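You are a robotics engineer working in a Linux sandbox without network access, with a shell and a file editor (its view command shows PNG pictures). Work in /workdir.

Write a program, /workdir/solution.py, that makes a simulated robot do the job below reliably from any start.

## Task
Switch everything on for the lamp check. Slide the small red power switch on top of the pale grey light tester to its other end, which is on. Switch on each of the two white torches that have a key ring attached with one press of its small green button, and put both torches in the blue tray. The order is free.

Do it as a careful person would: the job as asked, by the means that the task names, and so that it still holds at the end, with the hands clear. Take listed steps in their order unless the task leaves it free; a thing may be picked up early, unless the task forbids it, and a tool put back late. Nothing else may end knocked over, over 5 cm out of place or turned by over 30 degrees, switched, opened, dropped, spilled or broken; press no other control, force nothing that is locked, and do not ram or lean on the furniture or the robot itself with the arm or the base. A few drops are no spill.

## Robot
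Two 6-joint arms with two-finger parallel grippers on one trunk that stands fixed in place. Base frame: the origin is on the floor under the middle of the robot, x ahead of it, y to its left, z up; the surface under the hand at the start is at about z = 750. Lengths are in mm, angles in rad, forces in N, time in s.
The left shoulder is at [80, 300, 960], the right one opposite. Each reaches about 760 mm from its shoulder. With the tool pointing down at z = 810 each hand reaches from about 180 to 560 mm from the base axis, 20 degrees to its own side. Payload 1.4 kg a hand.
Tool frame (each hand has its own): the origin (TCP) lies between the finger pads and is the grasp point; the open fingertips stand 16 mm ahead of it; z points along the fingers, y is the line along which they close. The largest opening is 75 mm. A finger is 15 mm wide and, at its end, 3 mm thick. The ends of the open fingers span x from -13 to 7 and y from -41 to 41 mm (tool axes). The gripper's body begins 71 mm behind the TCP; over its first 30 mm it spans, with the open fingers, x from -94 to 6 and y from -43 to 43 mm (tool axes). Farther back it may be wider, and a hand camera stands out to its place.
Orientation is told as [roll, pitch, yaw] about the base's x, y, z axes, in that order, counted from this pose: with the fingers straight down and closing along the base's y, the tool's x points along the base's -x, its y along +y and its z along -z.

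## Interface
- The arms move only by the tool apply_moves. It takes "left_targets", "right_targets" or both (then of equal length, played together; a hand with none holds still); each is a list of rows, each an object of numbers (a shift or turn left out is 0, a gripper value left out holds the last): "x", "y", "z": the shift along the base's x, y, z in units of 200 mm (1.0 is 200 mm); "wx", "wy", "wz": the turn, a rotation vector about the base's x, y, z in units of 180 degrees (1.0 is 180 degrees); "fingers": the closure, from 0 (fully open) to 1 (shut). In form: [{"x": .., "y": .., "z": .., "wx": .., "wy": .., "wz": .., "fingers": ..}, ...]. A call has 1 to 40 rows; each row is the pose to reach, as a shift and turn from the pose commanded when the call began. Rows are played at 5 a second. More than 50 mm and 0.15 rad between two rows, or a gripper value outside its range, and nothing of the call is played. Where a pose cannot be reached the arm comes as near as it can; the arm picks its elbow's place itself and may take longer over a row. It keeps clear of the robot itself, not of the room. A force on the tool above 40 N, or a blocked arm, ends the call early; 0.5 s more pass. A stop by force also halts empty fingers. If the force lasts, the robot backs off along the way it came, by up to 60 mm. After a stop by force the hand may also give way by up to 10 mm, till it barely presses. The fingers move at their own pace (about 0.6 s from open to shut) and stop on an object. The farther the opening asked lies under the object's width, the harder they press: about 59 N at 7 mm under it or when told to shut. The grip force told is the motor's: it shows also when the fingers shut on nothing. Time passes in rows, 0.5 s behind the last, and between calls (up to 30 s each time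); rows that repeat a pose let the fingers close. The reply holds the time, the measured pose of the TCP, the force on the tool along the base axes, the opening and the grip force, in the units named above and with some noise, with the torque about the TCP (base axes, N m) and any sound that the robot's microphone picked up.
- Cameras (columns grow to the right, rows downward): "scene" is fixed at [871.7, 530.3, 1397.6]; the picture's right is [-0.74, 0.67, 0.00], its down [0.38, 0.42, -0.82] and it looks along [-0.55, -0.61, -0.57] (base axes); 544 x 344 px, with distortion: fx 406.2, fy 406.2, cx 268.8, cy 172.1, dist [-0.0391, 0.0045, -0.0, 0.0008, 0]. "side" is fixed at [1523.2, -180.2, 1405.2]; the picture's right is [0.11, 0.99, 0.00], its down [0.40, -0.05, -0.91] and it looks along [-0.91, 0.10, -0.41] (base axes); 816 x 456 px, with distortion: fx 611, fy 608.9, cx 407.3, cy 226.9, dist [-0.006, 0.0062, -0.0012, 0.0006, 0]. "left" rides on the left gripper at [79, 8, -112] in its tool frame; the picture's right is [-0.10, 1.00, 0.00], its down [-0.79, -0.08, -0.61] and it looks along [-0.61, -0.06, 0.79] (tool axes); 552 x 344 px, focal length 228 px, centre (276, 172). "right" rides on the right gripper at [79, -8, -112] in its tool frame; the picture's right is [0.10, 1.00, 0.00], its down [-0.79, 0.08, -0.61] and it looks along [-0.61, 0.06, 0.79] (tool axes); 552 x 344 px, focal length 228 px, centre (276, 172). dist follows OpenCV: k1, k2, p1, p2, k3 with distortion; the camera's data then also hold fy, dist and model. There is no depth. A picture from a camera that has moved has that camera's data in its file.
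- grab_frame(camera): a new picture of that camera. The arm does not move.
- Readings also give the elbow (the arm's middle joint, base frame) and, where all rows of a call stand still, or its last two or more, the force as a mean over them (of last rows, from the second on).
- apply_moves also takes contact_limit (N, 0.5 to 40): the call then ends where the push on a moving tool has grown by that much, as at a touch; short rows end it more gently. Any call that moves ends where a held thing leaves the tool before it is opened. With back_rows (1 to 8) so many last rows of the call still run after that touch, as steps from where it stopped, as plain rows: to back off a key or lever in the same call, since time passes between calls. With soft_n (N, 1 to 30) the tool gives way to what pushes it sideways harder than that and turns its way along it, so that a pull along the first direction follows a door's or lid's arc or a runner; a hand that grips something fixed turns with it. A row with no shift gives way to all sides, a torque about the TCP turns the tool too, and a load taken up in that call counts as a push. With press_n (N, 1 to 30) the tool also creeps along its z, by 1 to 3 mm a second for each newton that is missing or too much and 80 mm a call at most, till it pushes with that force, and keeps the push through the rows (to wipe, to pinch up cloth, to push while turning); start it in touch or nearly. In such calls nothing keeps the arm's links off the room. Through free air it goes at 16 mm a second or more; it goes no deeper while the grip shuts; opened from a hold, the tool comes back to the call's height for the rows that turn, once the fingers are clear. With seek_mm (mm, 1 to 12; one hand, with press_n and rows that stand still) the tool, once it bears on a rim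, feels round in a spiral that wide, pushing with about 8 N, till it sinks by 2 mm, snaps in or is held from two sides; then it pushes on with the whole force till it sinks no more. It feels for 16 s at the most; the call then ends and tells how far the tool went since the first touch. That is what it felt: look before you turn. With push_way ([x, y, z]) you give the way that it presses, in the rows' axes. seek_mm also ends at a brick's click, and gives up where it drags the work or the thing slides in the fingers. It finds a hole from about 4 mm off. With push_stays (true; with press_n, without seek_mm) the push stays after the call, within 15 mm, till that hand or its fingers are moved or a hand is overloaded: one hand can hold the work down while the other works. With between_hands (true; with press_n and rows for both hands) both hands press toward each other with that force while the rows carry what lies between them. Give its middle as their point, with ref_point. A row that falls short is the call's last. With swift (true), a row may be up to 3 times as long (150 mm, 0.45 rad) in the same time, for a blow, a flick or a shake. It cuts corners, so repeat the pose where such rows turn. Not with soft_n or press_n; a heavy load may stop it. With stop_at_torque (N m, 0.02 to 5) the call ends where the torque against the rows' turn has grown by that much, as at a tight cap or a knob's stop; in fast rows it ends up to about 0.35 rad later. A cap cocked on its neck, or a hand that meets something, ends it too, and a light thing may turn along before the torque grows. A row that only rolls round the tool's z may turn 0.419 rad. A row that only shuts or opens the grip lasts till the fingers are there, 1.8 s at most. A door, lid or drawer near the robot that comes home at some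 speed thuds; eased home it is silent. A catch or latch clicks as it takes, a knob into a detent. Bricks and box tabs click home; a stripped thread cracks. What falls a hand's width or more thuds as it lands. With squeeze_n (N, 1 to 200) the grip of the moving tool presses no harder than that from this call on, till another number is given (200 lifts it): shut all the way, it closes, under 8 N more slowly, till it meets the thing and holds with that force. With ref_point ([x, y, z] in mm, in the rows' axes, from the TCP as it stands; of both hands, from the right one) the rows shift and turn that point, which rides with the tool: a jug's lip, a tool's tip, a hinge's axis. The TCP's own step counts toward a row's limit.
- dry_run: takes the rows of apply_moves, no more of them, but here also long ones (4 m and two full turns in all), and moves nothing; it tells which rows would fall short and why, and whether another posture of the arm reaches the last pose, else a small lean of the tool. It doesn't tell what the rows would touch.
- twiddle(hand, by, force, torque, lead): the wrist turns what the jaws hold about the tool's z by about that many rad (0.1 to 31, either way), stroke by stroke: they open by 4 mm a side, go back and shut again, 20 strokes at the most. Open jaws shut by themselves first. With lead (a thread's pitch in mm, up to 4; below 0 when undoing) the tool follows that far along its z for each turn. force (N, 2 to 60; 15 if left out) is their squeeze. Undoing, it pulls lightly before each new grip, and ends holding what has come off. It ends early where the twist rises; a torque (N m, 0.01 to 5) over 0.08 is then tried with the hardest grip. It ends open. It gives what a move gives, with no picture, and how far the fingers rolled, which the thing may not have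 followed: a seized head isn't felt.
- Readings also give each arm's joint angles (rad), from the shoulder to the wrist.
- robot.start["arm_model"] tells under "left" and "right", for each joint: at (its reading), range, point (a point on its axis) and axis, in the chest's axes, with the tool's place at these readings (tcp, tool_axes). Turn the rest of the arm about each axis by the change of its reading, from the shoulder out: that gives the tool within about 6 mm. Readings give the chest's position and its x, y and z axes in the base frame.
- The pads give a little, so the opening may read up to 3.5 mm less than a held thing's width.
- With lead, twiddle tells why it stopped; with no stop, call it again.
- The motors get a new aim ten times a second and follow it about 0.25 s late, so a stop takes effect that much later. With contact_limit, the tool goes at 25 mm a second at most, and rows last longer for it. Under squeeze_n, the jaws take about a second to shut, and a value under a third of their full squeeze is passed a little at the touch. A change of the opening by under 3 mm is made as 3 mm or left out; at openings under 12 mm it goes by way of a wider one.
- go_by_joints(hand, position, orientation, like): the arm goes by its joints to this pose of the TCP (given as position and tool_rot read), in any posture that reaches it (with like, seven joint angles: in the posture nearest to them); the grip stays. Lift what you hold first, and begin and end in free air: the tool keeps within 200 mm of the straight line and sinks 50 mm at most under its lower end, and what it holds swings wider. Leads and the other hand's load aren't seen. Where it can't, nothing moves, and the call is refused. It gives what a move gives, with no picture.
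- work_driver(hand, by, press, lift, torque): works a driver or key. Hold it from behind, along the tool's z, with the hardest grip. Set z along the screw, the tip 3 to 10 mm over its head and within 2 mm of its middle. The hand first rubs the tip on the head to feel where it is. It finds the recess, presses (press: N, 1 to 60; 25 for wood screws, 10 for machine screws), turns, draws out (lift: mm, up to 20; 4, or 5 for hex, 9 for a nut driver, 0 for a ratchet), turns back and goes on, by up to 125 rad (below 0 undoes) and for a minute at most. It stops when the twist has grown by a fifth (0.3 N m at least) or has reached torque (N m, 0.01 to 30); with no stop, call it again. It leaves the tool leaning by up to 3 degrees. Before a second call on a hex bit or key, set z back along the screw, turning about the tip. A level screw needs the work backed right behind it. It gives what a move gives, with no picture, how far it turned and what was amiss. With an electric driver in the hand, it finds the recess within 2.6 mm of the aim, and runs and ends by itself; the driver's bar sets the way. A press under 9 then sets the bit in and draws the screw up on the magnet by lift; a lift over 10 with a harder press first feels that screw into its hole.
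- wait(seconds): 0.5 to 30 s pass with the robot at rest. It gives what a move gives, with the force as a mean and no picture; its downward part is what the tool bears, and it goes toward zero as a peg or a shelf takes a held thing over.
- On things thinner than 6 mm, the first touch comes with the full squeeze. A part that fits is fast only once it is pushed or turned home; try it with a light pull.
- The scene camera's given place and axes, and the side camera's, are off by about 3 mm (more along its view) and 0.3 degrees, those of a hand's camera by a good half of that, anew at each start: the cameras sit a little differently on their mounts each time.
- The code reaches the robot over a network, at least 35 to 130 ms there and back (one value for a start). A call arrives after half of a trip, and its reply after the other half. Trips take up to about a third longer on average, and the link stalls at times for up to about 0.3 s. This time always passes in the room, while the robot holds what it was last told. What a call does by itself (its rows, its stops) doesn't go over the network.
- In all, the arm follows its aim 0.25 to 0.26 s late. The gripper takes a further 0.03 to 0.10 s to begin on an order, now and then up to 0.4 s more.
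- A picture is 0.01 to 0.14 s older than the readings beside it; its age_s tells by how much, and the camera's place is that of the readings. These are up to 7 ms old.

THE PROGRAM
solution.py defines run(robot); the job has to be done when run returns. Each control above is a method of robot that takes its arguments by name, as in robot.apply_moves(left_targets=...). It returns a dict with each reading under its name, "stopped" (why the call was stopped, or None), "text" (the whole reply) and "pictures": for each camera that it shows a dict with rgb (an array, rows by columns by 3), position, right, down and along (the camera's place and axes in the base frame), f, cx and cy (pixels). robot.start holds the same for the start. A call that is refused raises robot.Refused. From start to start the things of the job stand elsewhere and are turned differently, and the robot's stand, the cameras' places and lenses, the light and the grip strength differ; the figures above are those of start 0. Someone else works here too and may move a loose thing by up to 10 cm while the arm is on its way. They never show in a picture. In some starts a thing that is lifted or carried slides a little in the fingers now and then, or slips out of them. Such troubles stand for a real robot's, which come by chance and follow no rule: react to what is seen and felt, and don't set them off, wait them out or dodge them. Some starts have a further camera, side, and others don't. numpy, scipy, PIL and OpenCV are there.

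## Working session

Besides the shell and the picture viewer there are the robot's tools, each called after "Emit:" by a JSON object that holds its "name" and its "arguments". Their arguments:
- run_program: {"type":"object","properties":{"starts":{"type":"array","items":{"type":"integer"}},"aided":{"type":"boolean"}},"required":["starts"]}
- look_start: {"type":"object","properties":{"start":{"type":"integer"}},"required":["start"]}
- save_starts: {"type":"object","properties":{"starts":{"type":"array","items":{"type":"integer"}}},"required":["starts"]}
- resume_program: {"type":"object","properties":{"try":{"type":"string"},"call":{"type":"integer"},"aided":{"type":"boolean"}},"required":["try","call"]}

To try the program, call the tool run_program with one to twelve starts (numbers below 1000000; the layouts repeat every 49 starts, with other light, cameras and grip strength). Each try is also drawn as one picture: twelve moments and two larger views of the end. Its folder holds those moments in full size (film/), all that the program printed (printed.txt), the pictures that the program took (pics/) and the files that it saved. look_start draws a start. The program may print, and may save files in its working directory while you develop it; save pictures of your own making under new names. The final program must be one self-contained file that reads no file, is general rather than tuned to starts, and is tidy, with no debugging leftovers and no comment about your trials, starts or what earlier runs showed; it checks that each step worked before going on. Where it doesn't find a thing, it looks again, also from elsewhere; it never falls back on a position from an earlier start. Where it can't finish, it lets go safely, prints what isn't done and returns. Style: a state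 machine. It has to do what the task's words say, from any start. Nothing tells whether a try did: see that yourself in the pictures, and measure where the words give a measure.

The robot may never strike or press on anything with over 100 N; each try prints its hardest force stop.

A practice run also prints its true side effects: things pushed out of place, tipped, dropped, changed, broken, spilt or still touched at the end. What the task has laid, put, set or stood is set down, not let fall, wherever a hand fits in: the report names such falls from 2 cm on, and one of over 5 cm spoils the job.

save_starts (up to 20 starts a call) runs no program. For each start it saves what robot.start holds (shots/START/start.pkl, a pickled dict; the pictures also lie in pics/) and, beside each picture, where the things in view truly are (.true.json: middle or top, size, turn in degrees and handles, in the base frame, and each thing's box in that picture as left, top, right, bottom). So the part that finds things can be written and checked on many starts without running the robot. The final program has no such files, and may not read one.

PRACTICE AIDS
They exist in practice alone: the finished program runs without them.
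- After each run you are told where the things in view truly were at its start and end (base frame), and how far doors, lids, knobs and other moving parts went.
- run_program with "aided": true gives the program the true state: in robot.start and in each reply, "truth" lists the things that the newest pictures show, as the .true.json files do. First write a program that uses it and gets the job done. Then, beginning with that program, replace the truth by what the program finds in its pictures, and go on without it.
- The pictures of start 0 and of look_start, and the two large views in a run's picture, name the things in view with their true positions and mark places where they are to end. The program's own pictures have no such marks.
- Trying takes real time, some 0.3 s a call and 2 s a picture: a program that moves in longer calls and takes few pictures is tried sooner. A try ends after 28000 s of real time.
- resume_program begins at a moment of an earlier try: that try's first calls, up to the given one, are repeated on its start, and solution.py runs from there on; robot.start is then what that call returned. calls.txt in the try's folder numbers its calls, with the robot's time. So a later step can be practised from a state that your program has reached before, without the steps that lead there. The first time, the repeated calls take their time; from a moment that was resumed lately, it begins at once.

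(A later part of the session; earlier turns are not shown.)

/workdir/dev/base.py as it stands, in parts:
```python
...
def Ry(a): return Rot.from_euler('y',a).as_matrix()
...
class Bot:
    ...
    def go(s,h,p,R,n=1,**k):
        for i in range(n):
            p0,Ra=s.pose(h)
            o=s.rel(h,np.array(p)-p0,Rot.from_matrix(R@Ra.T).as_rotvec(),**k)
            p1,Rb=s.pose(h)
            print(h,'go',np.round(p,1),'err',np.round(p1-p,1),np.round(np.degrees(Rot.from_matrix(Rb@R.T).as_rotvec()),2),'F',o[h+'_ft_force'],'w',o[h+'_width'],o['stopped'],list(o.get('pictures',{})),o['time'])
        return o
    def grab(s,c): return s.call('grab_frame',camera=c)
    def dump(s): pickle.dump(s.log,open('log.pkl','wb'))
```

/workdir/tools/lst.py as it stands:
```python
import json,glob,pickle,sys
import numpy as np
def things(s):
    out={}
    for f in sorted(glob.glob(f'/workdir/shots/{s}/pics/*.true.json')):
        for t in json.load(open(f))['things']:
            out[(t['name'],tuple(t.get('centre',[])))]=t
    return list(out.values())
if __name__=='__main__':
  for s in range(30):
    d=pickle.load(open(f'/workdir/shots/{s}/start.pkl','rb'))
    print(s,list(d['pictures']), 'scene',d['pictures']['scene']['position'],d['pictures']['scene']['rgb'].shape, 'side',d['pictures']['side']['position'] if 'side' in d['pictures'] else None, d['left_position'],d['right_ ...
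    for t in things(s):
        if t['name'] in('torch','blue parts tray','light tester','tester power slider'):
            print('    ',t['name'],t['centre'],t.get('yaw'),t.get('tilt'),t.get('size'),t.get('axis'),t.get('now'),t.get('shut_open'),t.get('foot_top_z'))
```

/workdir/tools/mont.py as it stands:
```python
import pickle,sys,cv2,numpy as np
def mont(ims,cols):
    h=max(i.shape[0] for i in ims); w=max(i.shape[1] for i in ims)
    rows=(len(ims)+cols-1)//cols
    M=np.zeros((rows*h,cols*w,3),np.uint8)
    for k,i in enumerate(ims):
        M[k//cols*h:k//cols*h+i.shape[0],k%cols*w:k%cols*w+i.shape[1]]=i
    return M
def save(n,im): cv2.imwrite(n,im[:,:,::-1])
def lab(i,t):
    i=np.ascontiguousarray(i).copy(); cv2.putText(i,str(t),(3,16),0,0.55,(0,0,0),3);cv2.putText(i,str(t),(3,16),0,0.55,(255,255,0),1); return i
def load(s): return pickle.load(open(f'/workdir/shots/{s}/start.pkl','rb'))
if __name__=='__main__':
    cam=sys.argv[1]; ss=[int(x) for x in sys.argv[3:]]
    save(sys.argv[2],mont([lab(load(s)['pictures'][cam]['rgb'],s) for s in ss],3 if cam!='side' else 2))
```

```bash
cd /workdir/runs/004_start5; ls . pics film; cut -c1-400 printed.txt | head -50; cat calls.txt | cut -c1-200
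```

```text
.:
calls.txt
film
film.png
log.pkl
pics
printed.txt
solution.py

film:
00_0s.png
01_0s.png
02_0s.png
03_8s.png
04_8s.png
05_8s.png
06_8s.png
07_8s.png
08_8s.png
09_9s.png
10_9s.png
11_9s.png

pics:
000_left.json
000_left.png
000_right.json
000_right.png
000_scene.json
000_scene.png
000_side.json
000_side.png
003_right.json
003_right.png
006_right.json
006_right.png
010_right.json
010_right.png
{'name': 'torch', 'centre': [376.0, -88.0, 762.0], 'size': [63.0, 26.0, 32.0], 'yaw': 140.0, 'tilt': 100, 'foot_top_z': [745.0, 779.0]}
right go [376. -88. 815.] err [-1.4  1.1  2.6] [ 0.58 -0.11 -0.32] F [-1.5, -1.8, 0.2] w 75.0 None [] 2.2
right go [376. -88. 815.] err [ 0.3  0.  -0.4] [ 0.    0.   -0.21] F [-4.9, -2.6, 0.3] w 75.0 None [] 3.0
time: 3.0
left_position: [398.0, 300.5, 886.2]
left_tool_rot: [0.008, -0.005, -0.007]
left_ft_force: [0.3, -0.7, -0.8]
left_ft_torque: [-0.03, 0.0, -0.02]
left_width: 75.0
left_finger_force: 0.1
left_joint angles: [0.003, 0.464, 0.0, 1.625, 1.045, 1.58, -0.003]
left_elbow: [198.1, 300.1, 1196.0]
right_position: [376.3, -88.0, 814.6]
right_tool_rot: [0.0, 0.0, 0.869]
right_ft_force: [-4.9, -2.6, 0.3]
right_ft_torque: [0.04, 0.01, -0.05]
right_width: 75.0
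right_finger_force: 0.1
right_joint angles: [0.62, 0.717, 0.0, 1.518, 0.906, 1.571, -0.25]
right_elbow: [217.0, -188.2, 1159.1]
right joints allow a turn about the tool's z of: [2.443, -1.745]
chest position: [-0.1, -0.0, 960.1]
chest axes: [[1.0, 0.0, 0.0], [0.0, 1.0, 0.0], [0.0, 0.0, 1.0]] dict_keys(['stopped', 'text', 'time', 'left_position', 'left_tool_rot', 'left_ft_force', 'left_ft_torque', 'left_width', 'left_finger_force', 'left_joint angles', 'left_elbow', 'right_position', 'right_tool_rot', 'right_ft_force', 'right_ft_torque', 'right_width', 'right_finger_force', 'right_joint angles', 'right_elbow', "right joint
right go [376. -88. 795.] err [3.9 2.4 2.9] [ 0.23 -0.35  0.02] F [-0.6, 0.7, 2.4] w 75.0 None [] 3.8
right go [376. -88. 795.] err [-2.  -1.5 -2.9] [-0.28  0.38  0.08] F [-1.5, -2.4, 0.9] w 75.0 None [] 4.6
right go [376. -88. 815.] err [-1.7 -1.1 -6.1] [-0.45  0.89  1.04] F [7.0, 4.0, -1.9] w 75.0 None [] 8.1
right go [376. -88. 815.] err [ 0.  -0.2 -0.3] [-0.01  0.16  0.01] F [1.7, 1.7, -2.0] w 75.0 None [] 8.8
taken dict_keys(['stopped', 'text', 'taken', 'truth', 'pictures'])
[{'name': 'tester power slider', 'centre': [547.0, 171.0, 817.0], 'handles': [[547.0, 171.0, 818.0]], 'moves': 'slides', 'axis': [1.0, 0.0, 0.0], 'now': 0.0, 'shut_open': [0.0, 10.0]}, {'name': 'torch', 'centre': [376.0, -88.0, 762.0], 'size': [63.0, 26.0, 32.0], 'yaw': 140.0, 'tilt': 100, 'foot_top_z': [745.0, 779.0]}, {'name': 'blue parts tray', 'centre': [456.0, -327.0, 770.0], 'size': [150.0, 
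1 2.2 s apply_moves
2 3.0 s apply_moves
3 3.0 s grab_frame
4 3.8 s apply_moves
5 4.6 s apply_moves
6 4.7 s grab_frame
7 8.1 s apply_moves
8 8.8 s apply_moves
9 8.9 s grab_frame
```

View /workdir/runs/004_start5/film.png

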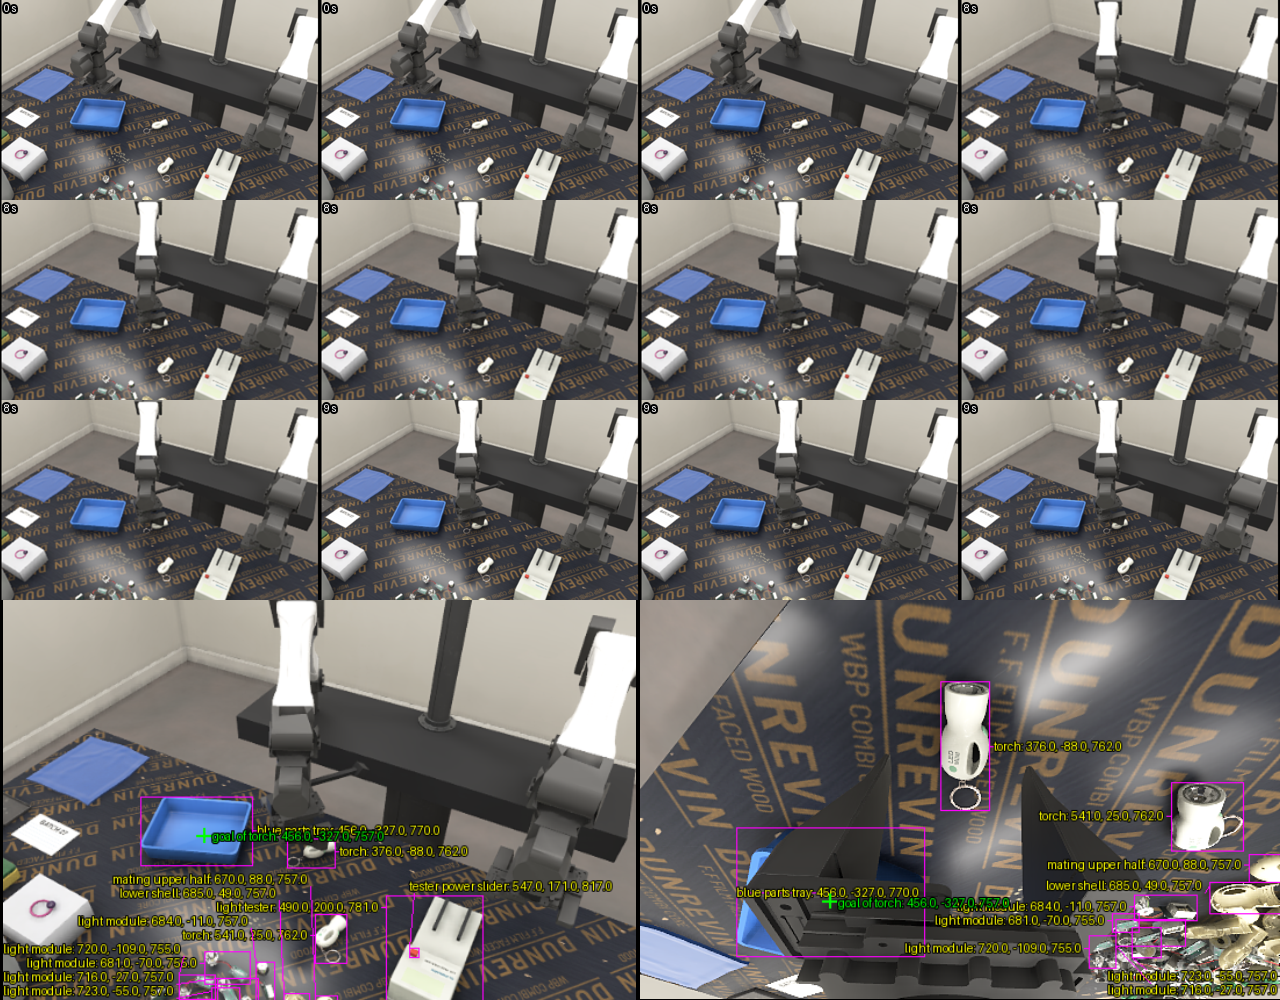

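```bash
cd /workdir; cat > tools/zoom.py <<'E'
import sys,cv2,numpy as np
sys.path.insert(0,'/workdir/tools')
from mont import *
# zoom.py out cols scale x0,y0,x1,y1 files...
out,cols,sc=sys.argv[1],int(sys.argv[2]),float(sys.argv[3]); box=sys.argv[4]
ims=[]
for f in sys.argv[5:]:
    im=cv2.imread(f)[:,:,::-1]
    if box!='-':
        x0,y0,x1,y1=map(int,box.split(',')); im=im[y0:y1,x0:x1]
    ims.append(lab(cv2.resize(im,None,fx=sc,fy=sc,interpolation=cv2.INTER_CUBIC if sc>1 else cv2.INTER_AREA),f.split('/')[-1][:-4]))
save(out,mont(ims,cols))
E
python3 tools/zoom.py v/a.png 3 3 190,30,370,210 runs/004_start5/pics/0{03,06,10}_right.png
```

```text
(no output)
```

View /workdir/v/a.png

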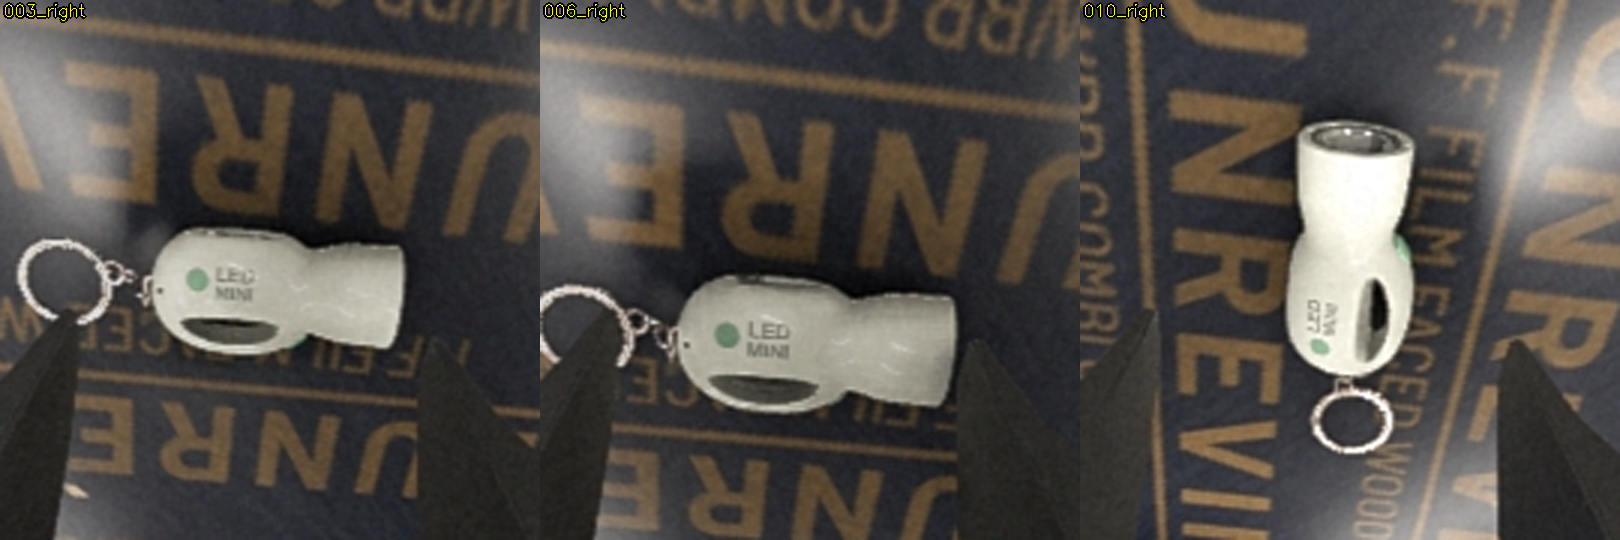

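```bash
cd /workdir; cat > tools/geo.py <<'E'
import sys,pickle,json,math,glob
import numpy as np,cv2
from scipy.spatial.transform import Rotation as Rot
sys.path.insert(0,'/workdir/tools')
from mont import *
from lst import things
R0=np.diag([-1.,1,-1])
def Rz(a): return Rot.from_euler('z',a).as_matrix()
def rotm(rpy): return Rot.from_euler('xyz',rpy).as_matrix()@R0
class Cam:
    def __init__(s,p):
        s.rgb=p.get('rgb'); s.c=np.array(p['position'],float)
        M=np.array([p['right'],p['down'],p['along']],float).T
        u,_,v=np.linalg.svd(M); s.R=u@v
        s.f=np.array([p['f'],p.get('fy',p['f'])]); s.pp=np.array([p['cx'],p['cy']]); s.d=np.array(p.get('dist',[0]*5),float)
    def moved(s,R,c):
        import copy; o=copy.copy(s); o.R=R; o.c=c; return o
    def proj(s,P):
        q=(np.asarray(P,float)-s.c)@s.R; z=q[...,2]; zz=np.maximum(z,1e-3)
        x=q[...,0]/zz;y=q[...,1]/zz
        if s.d.any():
            k1,k2,p1,p2,k3=s.d; r=np.minimum(x*x+y*y,2); k=1+r*(k1+r*(k2+r*k3))
            x,y=x*k+2*p1*x*y+p2*(r+2*x*x),y*k+p1*(r+2*y*y)+2*p2*x*y
        return np.stack([x*s.f[0]+s.pp[0],y*s.f[1]+s.pp[1]],-1)
    def ray(s,uv):
        uv=np.asarray(uv,float); n=(uv-s.pp)/s.f
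        if s.d.any(): n=cv2.undistortPoints(n.reshape(-1,1,2),np.eye(3),s.d).reshape(uv.shape)
        return np.concatenate([n,np.ones(n.shape[:-1]+(1,))],-1)@s.R.T
    def hit(s,uv,z):
        r=s.ray(uv); return s.c+r*((z-s.c[2])/r[...,2:3])
def stand(T):
    t=[t for t in T if t['name']=='light tester'][0]
    R=Rz(math.radians(-90-t['yaw'])); c=np.array(t['centre'])
    return R,np.array([490,250,781.])-R@c   # world = R p + t
def toworld(cam,S): return cam.moved(S[0]@cam.R,S[0]@cam.c+S[1])
X0,Y0,X1,Y1=150,-650,950,750
def grid(res,box=(X0,Y0,X1,Y1),z=750):
    xs=np.arange(box[0],box[2],res); ys=np.arange(box[1],box[3],res)
    G=np.stack(list(np.meshgrid(xs,ys,indexing='ij'))+[np.full((len(xs),len(ys)),z)],-1); return G
def ortho(cam,G,img=None):
    img=cam.rgb if img is None else img
    uv=cam.proj(G).astype(np.float32)
    ok=(uv[...,0]>=0)&(uv[...,0]<=img.shape[1]-1)&(uv[...,1]>=0)&(uv[...,1]<=img.shape[0]-1)
    return cv2.remap(img,uv[...,0],uv[...,1],cv2.INTER_LINEAR),ok
E
cat > /tmp/m.py <<'E'
import sys; sys.path.insert(0,'/workdir/tools')
from geo import *
G=grid(1.0)
A=[]
for s in range(30):
    d=load(s); S=stand(things(s))
    for c in ('scene','side'):
        o,ok=ortho(toworld(Cam(d['pictures'][c]),S),G)
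        o=o.astype(np.float16); o[~ok]=np.nan; A.append(o)
M=np.zeros(A[0].shape,np.uint8)
for i in range(0,800,50):
    M[i:i+50]=np.nan_to_num(np.nanmedian(np.array([a[i:i+50] for a in A]).astype(np.float32),0))
save('/workdir/v/map0.png',M)
E
python3 /tmp/m.py 2>/dev/null
```

```text
(no output)
```

View /workdir/v/map0.png

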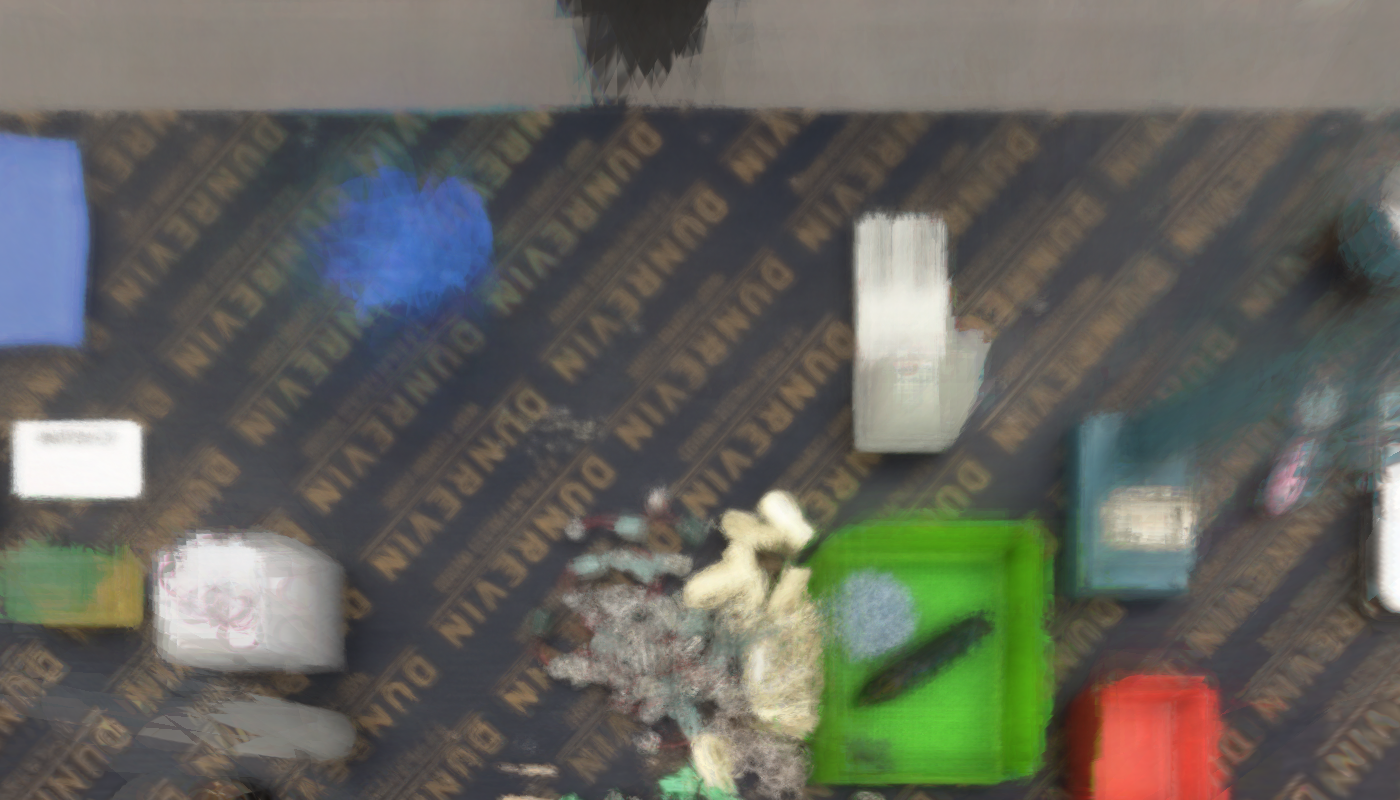

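```bash
cd /workdir; cat > tools/reg.py <<'E'
import sys; sys.path.insert(0,'/workdir/tools')
from geo import *
from scipy.optimize import least_squares
def ink(rgb):
    """print channel + validity"""
    a=cv2.GaussianBlur(rgb.astype(np.float32),(0,0),0.5)
    r,g,b=a[...,0],a[...,1],a[...,2]
    s=(r+g+b)/3
    t=(r-b)/(s+40)
    bad=(a.min(2)>150)|(b>1.5*r+15)|(g>1.2*np.maximum(r,b)+5)|(r>2.0*g+10)
    return t,~cv2.dilate(bad.astype(np.uint8),np.ones((5,5),np.uint8)).astype(bool)
def gripmask(shape,hand):
    m=np.ones(shape,np.uint8)
    P=np.array([[100,344],[100,250],[208,132],[228,132],[232,245],[325,245],[322,128],[345,128],[470,235],[470,344]])
    if hand=='right': P[:,0]=552-P[:,0]
    cv2.fillPoly(m,[P],0); return m>0
def bandpass(t,ok,s1,s2):
    w=ok.astype(np.float32)
    lo=cv2.GaussianBlur(t*w,(0,0),s2)/(cv2.GaussianBlur(w,(0,0),s2)+1e-3)
    d=cv2.GaussianBlur((t-lo)*w,(0,0),s1)
    return d*w
def flat(cam,G,hand=None):
    t,ok=ink(cam.rgb)
    if hand: ok&=gripmask(ok.shape,hand)
    o,v=ortho(cam,G,t); k,_=ortho(cam,G,ok.astype(np.float32))
    v&=k>0.99
    d=G-cam.c; v&=(d@cam.R[:,2]>1)&(-d[...,2]/np.linalg.norm(d,axis=-1)>0.35)
    return o,v
def register(cam,ref,refok,res,org,hand=None,passes=((40,36),(24,8),(20,4)),sig=2.0,prior=(10,0.07),verbose=False):
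    c0,Ra=cam.c.copy(),cam.R.copy()
    G=grid(res,(org[0],org[1],org[0]+ref.shape[0]*res,org[1]+ref.shape[1]*res))
    B=bandpass(ref,refok,sig/res,15/res)
    x=np.zeros(6)
    for half,rad in passes:
        o,v=flat(cam,G,hand); A=bandpass(o,v,sig/res,15/res)
        h=int(half/res); r=int(math.ceil(rad/res)); P=[];Q=[]
        for i in range(h+r,A.shape[0]-h-r,h):
            for j in range(h+r,A.shape[1]-h-r,h):
                if v[i-h:i+h,j-h:j+h].mean()<0.75 or refok[i-h:i+h,j-h:j+h].mean()<0.6: continue
                a=A[i-h:i+h,j-h:j+h]
                if a.std()<0.015: continue
                m=cv2.matchTemplate(B[i-h-r:i+h+r,j-h-r:j+h+r],a,cv2.TM_CCOEFF_NORMED)
                _,mx,_,(q,p)=cv2.minMaxLoc(m)
                if mx<0.5 or min(p,q)==0 or max(p,q)==2*r: continue
                dp=0.5*(m[p-1,q]-m[p+1,q])/(m[p-1,q]-2*mx+m[p+1,q]-1e-9); dq=0.5*(m[p,q-1]-m[p,q+1])/(m[p,q-1]-2*mx+m[p,q+1]-1e-9)
                w=a*a; ci=(w.sum(1)*np.arange(-h,h)).sum()/w.sum(); cj=(w.sum(0)*np.arange(-h,h)).sum()/w.sum()
                g=G[i,j]+np.array([ci,cj,0])*res
                P.append(g); Q.append(g+np.array([p-r+dp,q-r+dq,0])*res)
        if len(P)<6: return None,len(P),99
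        D=(np.array(P)-cam.c)@cam.R; Q=np.array(Q)
        def f(x):
            R=Rot.from_rotvec(x[3:]/200).as_matrix()@Ra; c=c0+x[:3]; d=D@R.T
            e=(c+d*((750-c[2])/d[:,2:3])-Q)[:,:2]
            return np.r_[e.ravel(),0.5*x[:3]/prior[0],0.5*x[3:]/200/prior[1]]
        for fs in ((8,3) if rad>20 else (1.0,)):
            x=least_squares(f,x,loss='cauchy',f_scale=fs).x
        e=np.linalg.norm(f(x)[:-6].reshape(-1,2),axis=1)
        cam=cam.moved(Rot.from_rotvec(x[3:]/200).as_matrix()@Ra,c0+x[:3])
        if verbose: print(len(P),np.median(e),(e<2).sum(),x.round(1))
    return cam,int((e<2).sum()),float(np.median(e))
E
cat > /tmp/m.py <<'E'
import sys; sys.path.insert(0,'/workdir/tools')
from reg import *
res=1.0
G=grid(res)
cams=[]
for s in range(30):
    d=load(s); S=stand(things(s))
    for c in ('scene','side'): cams.append((s,c,toworld(Cam(d['pictures'][c]),S),None))
table=(G[...,0]>268)&(G[...,0]<900)
def build(cs):
    N=np.zeros(G.shape[:2],np.float32);W=N.copy()
    for s,c,cam,h in cs:
        o,v=flat(cam,G,h); v&=table
        b=bandpass(o,v,0.5,15)
        d=G-cam.c; dist=np.linalg.norm(d,axis=-1); z=d@cam.R[:,2]
        px=(z**3/(cam.c[2]-750)).clip(1)**0.5/cam.f[0]
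        w=v/(px**2+0.5)
        if 'ref' in globals():
            B=cv2.GaussianBlur(ref,(0,0),2); b2=cv2.GaussianBlur(b,(0,0),2)
            g=lambda a:cv2.GaussianBlur(a,(0,0),12)
            ncc=g(B*b2)/np.sqrt(g(B*B)*g(b2*b2)+1e-8); w=w*(np.clip((ncc-0.4)/0.4,0,1)**2+0.002)
        N+=w*b;W+=w
    return (N/(W+1e-6)).astype(np.float32),W>0.05
ref,ok=build(cams)
cur=cams
for it in range(2):
    new=[];X=[]
    for (s,c,cam,h),(_,_,cam0,_) in zip(cur,cams):
        k,n,e=register(cam0,ref[::2,::2].copy(),ok[::2,::2],2.0,(X0,Y0),passes=((40,20),(30,6)),prior=(3,0.005))
        if k is None: k=cam0
        new.append((s,c,k,None))
        X.append(np.r_[k.c-cam0.c,np.degrees(Rot.from_matrix(k.R@cam0.R.T).as_rotvec()),n,e])
    X=np.array(X); print(X.mean(0).round(2),X.std(0).round(2))
    cur=new; ref,ok=build(cur)
hands=[]
for s in range(30):
    d=load(s); S=stand(things(s))
    for h in ('left','right'):
        cam0=toworld(Cam(d['pictures'][h]),S)
        k,n,e=register(cam0,ref[::2,::2].copy(),ok[::2,::2],2.0,(X0,Y0),hand=h)
        if k is None: print(s,h,'fail');continue
        dR=k.R@cam0.R.T; tcp=S[0]@np.array(d[h+'_position'])+S[1]
        print(s,h,n,round(e,2),'cam',(k.c-cam0.c).round(1),'rot',np.degrees(Rot.from_matrix(dR).as_rotvec()).round(2),'tcp',(k.c+dR@(tcp-cam0.c)-tcp).round(1))
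        if n>25: hands.append((s,h,k,h))
ref,ok=build(cur+hands)
pickle.dump((ref,ok),open('/workdir/tools/map.pkl','wb'))
cv2.imwrite('/workdir/v/map1.png',np.clip(ref*400+100,0,255).astype(np.uint8))
E
time python3 /tmp/m.py
```

```text
[-2.0000e-02  6.3000e-01 -3.4000e-01 -2.0000e-02 -1.0000e-02  2.0000e-02
  2.4372e+02  8.8000e-01] [ 2.64  2.22  2.58  0.16  0.14  0.16 51.68  0.22]
[-1.6000e-01 -1.5000e-01 -1.8000e-01  1.0000e-02 -3.0000e-02 -1.0000e-02
  2.6937e+02  5.0000e-01] [ 2.4   2.07  2.47  0.16  0.14  0.16 60.12  0.21]
0 left 312 0.53 cam [4.  3.  2.4] rot [-0.93  1.58 -0.34] tcp [0.8 0.8 0.5]
0 right 233 0.36 cam [-2.6  3.4 -1.3] rot [-0.89 -1.48 -2.38] tcp [ 0.4 -1.7  0.7]
1 left 250 0.39 cam [-1.7 -7.4 -1. ] rot [ 0.48 -0.51  1.77] tcp [-0.5 -4.1 -0.3]
1 right 177 0.39 cam [ 1.  -1.8  3.1] rot [ 1.51  0.88 -2.05] tcp [-0.5 -1.7  2.1]
2 left 272 0.58 cam [-15.7  -4.9 -13.8] rot [-0.7  -8.55  4.  ] tcp [ 0.6 -0.1 -0.7]
2 right 245 0.39 cam [ 0.6 -3.4 -1.9] rot [ 0.53 -0.7   0.85] tcp [ 1.9 -1.2 -0.9]
3 left 259 0.58 cam [-0.9 -1.8  1. ] rot [-1.59 -0.53  2.67] tcp [ 0.4 -1.2  1.9]
3 right 193 0.38 cam [-2.9  0.1 -2.5] rot [-0.93 -1.62  0.7 ] tcp [ 0.1 -0.7 -0.3]
4 left 267 0.48 cam [ 1.4 -0.8 -0.5] rot [ 0.58 -0.01 -0.81] tcp [ 1.4 -0.8 -0.5]
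4 right 235 0.35 cam [-8.4  2.3 -5.8] rot [-0.39 -4.42 -1.27] tcp [ 0.2 -0.3  0.4]
5 left 284 0.53 cam [ 6.8 -1.   4.6] rot [ 1.74  2.03 -1.63] tcp [2.6 0.3 1.7]
5 right 255 0.36 cam [4.6 1.2 2.5] rot [ 0.45  1.3  -1.26] tcp [2.2 0.4 0.8]
6 left 275 0.49 cam [ 8.7 -4.3  6.3] rot [0.56 4.07 0.64] tcp [ 0.7 -2.3  0.9]
6 right 264 0.41 cam [11.3 -3.2  8.9] rot [ 1.43  5.4  -0.57] tcp [ 0.5 -1.1  2.2]
7 left 307 0.48 cam [1.4 1.7 4.1] rot [-0.06  1.31 -2.76] tcp [-1.6 -2.1  2.3]
7 right 280 0.43 cam [2.  0.5 3.6] rot [ 2.28  1.52 -4.73] tcp [-0.4 -1.5  1.8]
8 left 233 0.48 cam [5.4 3.1 7. ] rot [-1.77  3.4  -0.66] tcp [-1.5 -1.3  2.8]
8 right 179 0.37 cam [ -7.3  -0.7 -10.5] rot [-0.48 -5.84  1.08] tcp [ 3.5  0.  -1.8]
9 left 245 0.58 cam [ 2.4 -3.3  2.5] rot [-0.84  0.88  2.49] tcp [ 1.  -1.6  1.3]
9 right 210 0.41 cam [ 4.2 -4.5  0.7] rot [1.76 1.1  0.96] tcp [ 1.9  0.3 -0.5]
10 left 324 0.45 cam [2.1 1.2 4. ] rot [-0.61  0.64 -1.04] tcp [ 0.7 -1.5  3.2]
10 right 239 0.31 cam [9.  4.7 2.4] rot [-0.09  3.35 -1.23] tcp [ 2.5  2.9 -2.1]
11 left 346 0.5 cam [-2.1 -6.1 -2.3] rot [ 1.59 -1.45  0.41] tcp [ 0.8 -2.4 -0.6]
11 right 238 0.44 cam [ 2.8 -2.7  4.6] rot [-0.25  1.13  1.09] tcp [ 0.5 -1.7  3.1]
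12 left 280 0.45 cam [-0.1 -1.1  0.9] rot [ 0.2  -0.1  -2.05] tcp [-0.2 -3.5  1. ]
12 right 228 0.4 cam [ 2.8 -6.9 -1.9] rot [0.81 0.43 3.63] tcp [ 1.3 -0.3 -2.4]
13 left 288 0.47 cam [ 3.  -0.1  4.6] rot [ 0.44  1.49 -1.36] tcp [-0.  -1.1  2.5]
13 right 220 0.44 cam [ 4.5 -5.8  3. ] rot [0.73 1.35 2.53] tcp [ 1.4 -1.   1.3]
14 left 325 0.46 cam [ 4.2 -8.2  5.6] rot [1.26 2.44 2.77] tcp [-0.4 -2.   2.2]
14 right 294 0.49 cam [ 9.9 -6.7  4.2] rot [0.44 4.09 3.45] tcp [ 1.1 -1.2 -1.1]
15 left 250 0.49 cam [ 1.1 -2.5 -0.7] rot [ 2.57 -0.92 -0.72] tcp [2.8 1.5 0.4]
15 right 205 0.35 cam [-1.   7.  -2.2] rot [-1.2  -0.96 -2.93] tcp [ 1.2  0.6 -1. ]
16 left 260 0.5 cam [ -7.8 -13.5  -9.2] rot [ 0.85 -5.21  7.29] tcp [ 2.7 -1.4 -1.8]
16 right 245 0.4 cam [-6.9  0.9 -2.9] rot [-0.03 -3.72 -0.4 ] tcp [0.4 0.3 2.4]
17 left 301 0.51 cam [-6.2 -1.1 -1.5] rot [ 0.65 -2.46 -2.09] tcp [-1.7 -2.7  1.8]
17 right 233 0.36 cam [-2.1  5.7  1.3] rot [-0.22 -0.64 -4.02] tcp [-0.4 -0.4  2.2]
18 left 314 0.55 cam [-2.8  0.8  0.9] rot [-3.08 -0.39  3.89] tcp [-1.5  0.2  1.9]
18 right 272 0.53 cam [-5.2 -0.5 -6.1] rot [-0.84 -4.72  0.95] tcp [ 3.7 -0.7  0.7]
19 left 257 0.51 cam [ 4.4 -1.  -4.3] rot [ 0.79 -0.33 -1.64] tcp [ 4.7 -1.8 -4. ]
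19 right 263 0.35 cam [7.3 7.7 3.3] rot [ 1.03  3.   -5.93] tcp [ 1.8  1.7 -0.6]
20 left 297 0.43 cam [ 4.  -7.1 -2.3] rot [0.15 0.35 2.06] tcp [ 3.5 -3.9 -2.8]
20 right 256 0.41 cam [ 1.4 -0.1 -0.4] rot [-0.59 -0.36  1.35] tcp [1.8 0.6 0. ]
21 left 305 0.51 cam [ 0.4 -4.2  1.7] rot [ 0.91 -1.07 -1.09] tcp [ 2.4 -4.   3.1]
21 right 191 0.35 cam [ 1.5 -0.8  0.9] rot [0.53 0.76 0.95] tcp [-0.2  1.6 -0.1]
22 left 287 0.46 cam [ 5.2 -2.2  2. ] rot [-0.32  1.21  1.23] tcp [ 3.  -1.2  0.3]
22 right 275 0.43 cam [ 6.3 -5.6  4.1] rot [0.64 2.61 2.45] tcp [ 0.8 -1.   0.7]
23 left 290 0.43 cam [4.8 2.5 0.5] rot [-1.71  1.23 -1.63] tcp [ 2.1 -3.1 -0.8]
23 right 249 0.33 cam [-2.8  3.3 -7. ] rot [-0.15 -3.19 -1.21] tcp [ 3.5  1.3 -2.5]
24 left 314 0.49 cam [0.8 0.7 5.3] rot [ 0.91  1.23 -2.87] tcp [-2.1 -1.4  3.5]
24 right 251 0.35 cam [ 5.6 -4.   3.4] rot [0.18 1.78 1.1 ] tcp [ 1.9 -2.2  1. ]
25 left 299 0.49 cam [ 4.2 -8.2  4.8] rot [2.53 2.73 1.68] tcp [-1.1 -1.   1.1]
25 right 202 0.35 cam [ 0.9 -2.4  4.9] rot [ 0.51  1.39 -1.56] tcp [-1.7 -3.5  3.1]
26 left 248 0.47 cam [ 3.2 -2.4  2.3] rot [-0.72  0.67 -0.4 ] tcp [ 1.8 -4.4  1.6]
26 right 240 0.45 cam [ -4.1 -10.7  -5.4] rot [ 1.41 -3.35  4.73] tcp [ 1.3 -1.4 -0.4]
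27 left 156 0.44 cam [ 3.   2.3 -3.1] rot [-3.01 -0.41 -3.21] tcp [ 0.  -6.2  0.8]
27 right 132 0.43 cam [ 8.3 -1.1  1.1] rot [-1.35  3.21  0.7 ] tcp [ 2.6 -3.1 -1. ]
28 left 271 0.47 cam [-1.1 -5.1 -2.6] rot [ 2.01 -0.87  0.53] tcp [ 0.7 -0.5 -1.5]
28 right 246 0.4 cam [ 0.8  3.2 -4.4] rot [ 0.24 -1.   -2.06] tcp [ 3.   0.8 -3. ]
29 left 321 0.47 cam [ 0.1 -0.9  1.4] rot [ 0.69  0.5  -0.42] tcp [-0.9 -0.1  0.6]
29 right 263 0.47 cam [ 4.8 -4.9  0.1] rot [-0.62  1.02  2.63] tcp [ 2.4 -2.5 -1.4]
real	2m10.563s
user	2m3.519s
sys	0m7.297s
```

View /workdir/v/map1.png

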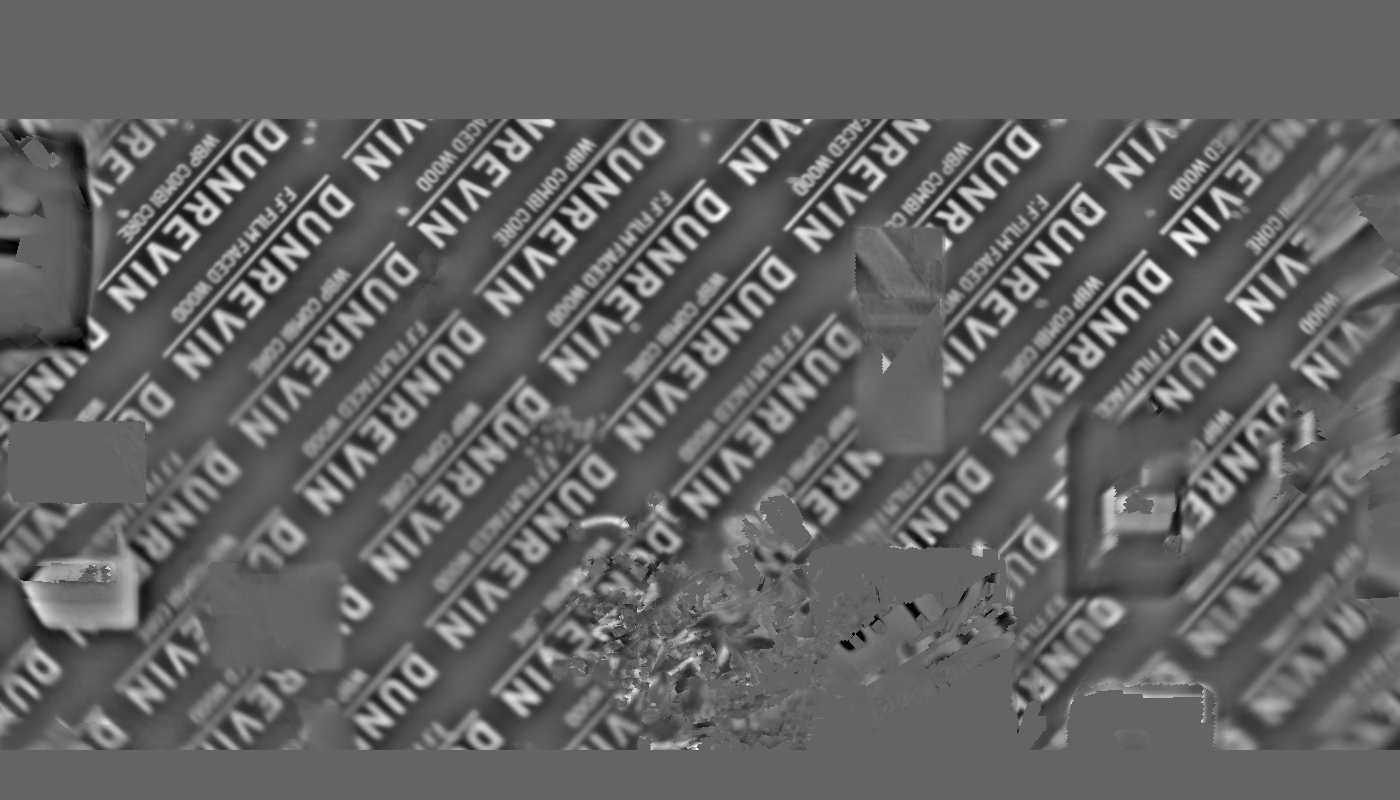

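```bash
cd /workdir; cat > dev/e2.py <<'E'
def run(robot):
    import os
    print(os.getcwd(), os.path.exists('/workdir/tools/map.pkl'))
    b=Bot(robot)
    try:
        T=[t for t in b.truth if t['name']=='torch']
        t=min(T,key=lambda t:t['centre'][0])
        c=np.array(t['centre'])
        h='right'
        b.go(h,[c[0],c[1],860],R0)
        for yaw in (-70,-40,-10,20,50,80,110,140):
            for pitch,off in ((15,(55,0,30)),(0,(25,0,28)),(-30,(15,0,35))):
                A=Rz(math.radians(yaw))
                R=A@Ry(math.radians(pitch))@R0
                p=c+A@np.array(off)
                b.go(h,p,R,hold=2)
                b.grab(h)
        b.go(h,[c[0],c[1],880],R)
        b.go(h,[400,-300,885],R0)
        h='left'
        s=np.array([t for t in b.truth if t['name']=='tester power slider'][0]['centre'])
        for yaw in (0,-45,-90,45,80):
            for pitch,off in ((0,(25,0,40)),(-25,(0,0,40))):
                A=Rz(math.radians(yaw))
                R=A@Ry(math.radians(pitch))@R0
                b.go(h,s+A@np.array(off)+[0,0,8],R,hold=2)
                b.grab(h)
    finally:
        b.dump()
E
cat dev/base.py dev/e2.py > solution.py
```

```text
(no output)
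```

Emit:
{"name": "run_program", "arguments": {"starts": [5], "aided": true}}

```text
start 5: the program ran to its end; ended at 80 s after 71 calls; force stops 0; side effects: none; picture: runs/005_start5/film.png
truly, at the start (base frame, mm): tester power slider middle [547.0, 171.0, 817.0], slid to 0.0 (shut 0.0, open 10.0); torch middle [376.0, -88.0, 762.0], turned 140.0 degrees; blue parts tray middle [456.0, -327.0, 770.0], turned 23.0 degrees; torch middle [541.0, 25.0, 762.0], turned 167.0 degrees; light tester middle [490.0, 200.0, 781.0], turned -90.0 degrees; press lever middle [639.0, 462.0, 1002.0], turned to -0.0 degrees (shut 0.0, open 100.0); press ram middle [690.0, 420.0, 910.0], slid to -0.0 (shut 0.0, open 52.0); screw jar middle [560.0, 610.0, 780.0], turned 90.0 degrees; mating upper half middle [670.0, 88.0, 757.0], turned 41.0 degrees; torch middle [640.0, 570.0, 762.0], turned 159.0 degrees; hair tie middle [767.0, -412.0, 811.0], turned 90.0 degrees; light module middle [681.0, -70.0, 755.0], turned -96.0 degrees; steel parts dish middle [400.0, 670.0, 767.0], turned 90.0 degrees; light module middle [720.0, -109.0, 755.0], turned -80.0 degrees; tuck box lid middle [770.0, -420.0, 804.0], turned to -0.0 degrees (shut 0.0, open 150.0); lower shell middle [685.0, 49.0, 757.0], turned 71.0 degrees
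truly, at the end (base frame, mm): tester power slider middle [547.0, 171.0, 817.0], slid to 0.0 (shut 0.0, open 10.0); torch middle [376.0, -88.0, 762.0], turned 140.0 degrees; blue parts tray middle [456.0, -327.0, 770.0], turned 23.0 degrees; torch middle [541.0, 25.0, 762.0], turned 167.0 degrees; light tester middle [490.0, 200.0, 781.0], turned -90.0 degrees; mating upper half middle [670.0, 88.0, 757.0], turned 41.0 degrees; lower shell middle [685.0, 49.0, 757.0], turned 71.0 degrees; mating upper half middle [749.0, 85.0, 755.0], turned 161.0 degrees; mating upper half middle [730.0, 43.0, 757.0], turned -166.0 degrees; light module middle [684.0, -11.0, 757.0], turned -131.0 degrees; mating upper half middle [785.0, 78.0, 775.0], turned 119.0 degrees; mating upper half middle [741.0, 13.0, 759.0], turned 112.0 degrees; mating upper half middle [773.0, 29.0, 773.0], turned 121.0 degrees; light module middle [716.0, -27.0, 757.0], turned -106.0 degrees; screwdriver direction slider middle [817.0, 219.0, 787.0], slid to 0.0 (shut 0.0, open 7.0); cordless screwdriver middle [819.0, 207.0, 770.0], turned -147.0 degrees
truly, parts that move: tester power slider slides from 0 (shut) to 10 (open) mm: 0 at the start, 0 to 0 on the way, 0 at the end; press lever turns from 0 (shut) to 100 (open) degrees: -0 at the start, -0 to -0 on the way, -0 at the end; press ram slides from 0 (shut) to 52 (open) mm: -0 at the start, -0 to -0 on the way, -0 at the end; tuck box lid turns from 0 (shut) to 150 (open) degrees: -0 at the start, -0 to -0 on the way, -0 at the end; torch button slides from 0 (shut) to 1 (open) mm: -0 at the start, -0 to -0 on the way, -0 at the end; screwdriver direction slider slides from 0 (shut) to 7 (open) mm: 0 at the start, 0 to 0 on the way, 0 at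 the end
 30.2
right go [392.1 -68.8 790. ] err [-3.6 -0.5 -2.2] [-1.41  1.17  0.59] F [3.4, 2.4, 0.0] w 75.0 None [] 31.7
right go [385.6 -76.5 797. ] err [-0.8 -0.9 -0.1] [-0.03  0.28 -0.1 ] F [5.4, 3.8, -2.3] w 75.0 None [] 33.8
right go [385.6 -33.8 792. ] err [2.1 0.6 6.7] [ 1.81 -0.21 -0.5 ] F [-3.0, -3.8, 0.9] w 75.0 None [] 36.4
right go [380.3 -63.4 790. ] err [-0.6 -0.7 -6.9] [-1.62  0.05  0.33] F [3.5, 3.4, -0.7] w 75.0 None [] 37.9
right go [378.6 -73.2 797. ] err [-1.5  0.7  0.2] [0.06 0.19 0.21] F [3.3, 2.3, -2.3] w 75.0 None [] 39.9
right go [357.2 -36.3 792. ] err [ 0.7 -0.6  5.4] [ 1.2   0.19 -0.45] F [-3.5, -5.1, 0.9] w 75.0 None [] 42.6
right go [367.4 -64.5 790. ] err [-0.9 -0.2 -6. ] [-1.46 -0.18  0.69] F [2.2, 3.4, -1.9] w 75.0 None [] 44.2
right go [370.9 -73.9 797. ] err [ 0.1  0.4 -0.5] [ 0.15  0.16 -0.45] F [3.2, 1.0, -1.3] w 75.0 None [] 46.3
right go [333.9 -52.6 792. ] err [1.4 1.8 6.7] [1.28 0.48 0.09] F [-0.1, -1.6, 0.5] w 75.0 None [] 49.0
right go [356.8 -71.9 790. ] err [-3.7 -4.9 -6.6] [-1.64  0.1   0.19] F [-0.4, -0.4, -1.9] w 75.0 None [] 50.7
right go [364.5 -78.4 797. ] err [2.8 3.  5.7] [ 0.52 -0.85 -0.34] F [-3.5, -0.8, 0.1] w 75.0 None [] 52.7
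right go [376. -88. 880.] err [-2.1 -0.2 -7.7] [-0.04  1.18  0.27] F [-1.9, 0.2, -1.7] w 75.0 None [] 54.0
right go [ 400 -300  885] err [1.5 2.8 8. ] [-0.51 -0.4   0.8 ] F [-2.0, -0.7, -0.2] w 75.0 None [] 58.8
left go [572. 171. 865.] err [-30.8  36.2   9.6] [-0.68 -5.79  0.08] F [-11.0, 3.0, -2.1] w 75.0 None [] 60.5
left go [547. 171. 865.] err [-21.3   2.6 -12.6] [ 0.66  6.78 -0.15] F [11.8, -3.4, 0.7] w 75.0 None [] 62.2
left go [564.7 153.3 865. ] err [-12.6   9.4  11.1] [-3.72 -9.95 18.5 ] F [-7.9, 3.0, 0.1] w 75.0 None [] 63.9
left go [547. 171. 865.] err [ -5.8  -2.1 -16.7] [ 1.5   2.9  -0.64] F [11.0, -2.7, 0.4] w 75.0 None [] 65.7
left go [547. 146. 865.] err [35.1 -8.9 14.6] [ -8.44 -10.7    5.35] F [-7.9, 3.3, -3.1] w 75.0 None [] 68.2
left go [547. 171. 865.] err [-39.6  13.8 -21. ] [ 5.16 10.05 -3.45] F [14.5, -1.9, -0.4] w 75.0 None [] 69.8
left go [564.7 188.7 865. ] err [ 1.6 -9.4 -1.4] [ -5.48 -14.92 -61.95] F [-5.7, 1.3, -0.8] w 75.0 None [] 73.0
left go [547. 171. 865.] err [-24.9   7.4   0.4] [-5.35  3.82  0.89] F [7.6, -2.9, 1.8] w 75.0 None [] 76.0
left go [551.3 195.6 865. ] err [-0.9 -0.8  5. ] [ 0.61 -0.52 -0.3 ] F [3.0, -0.7, 1.4] w 75.0 None [] 78.3
left go [547. 171. 865.] err [16.  -4.9 -2.4] [-2.49 -4.44  0.66] F [-10.1, 5.6, -2.3] w 75.0 None [] 80.2
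```

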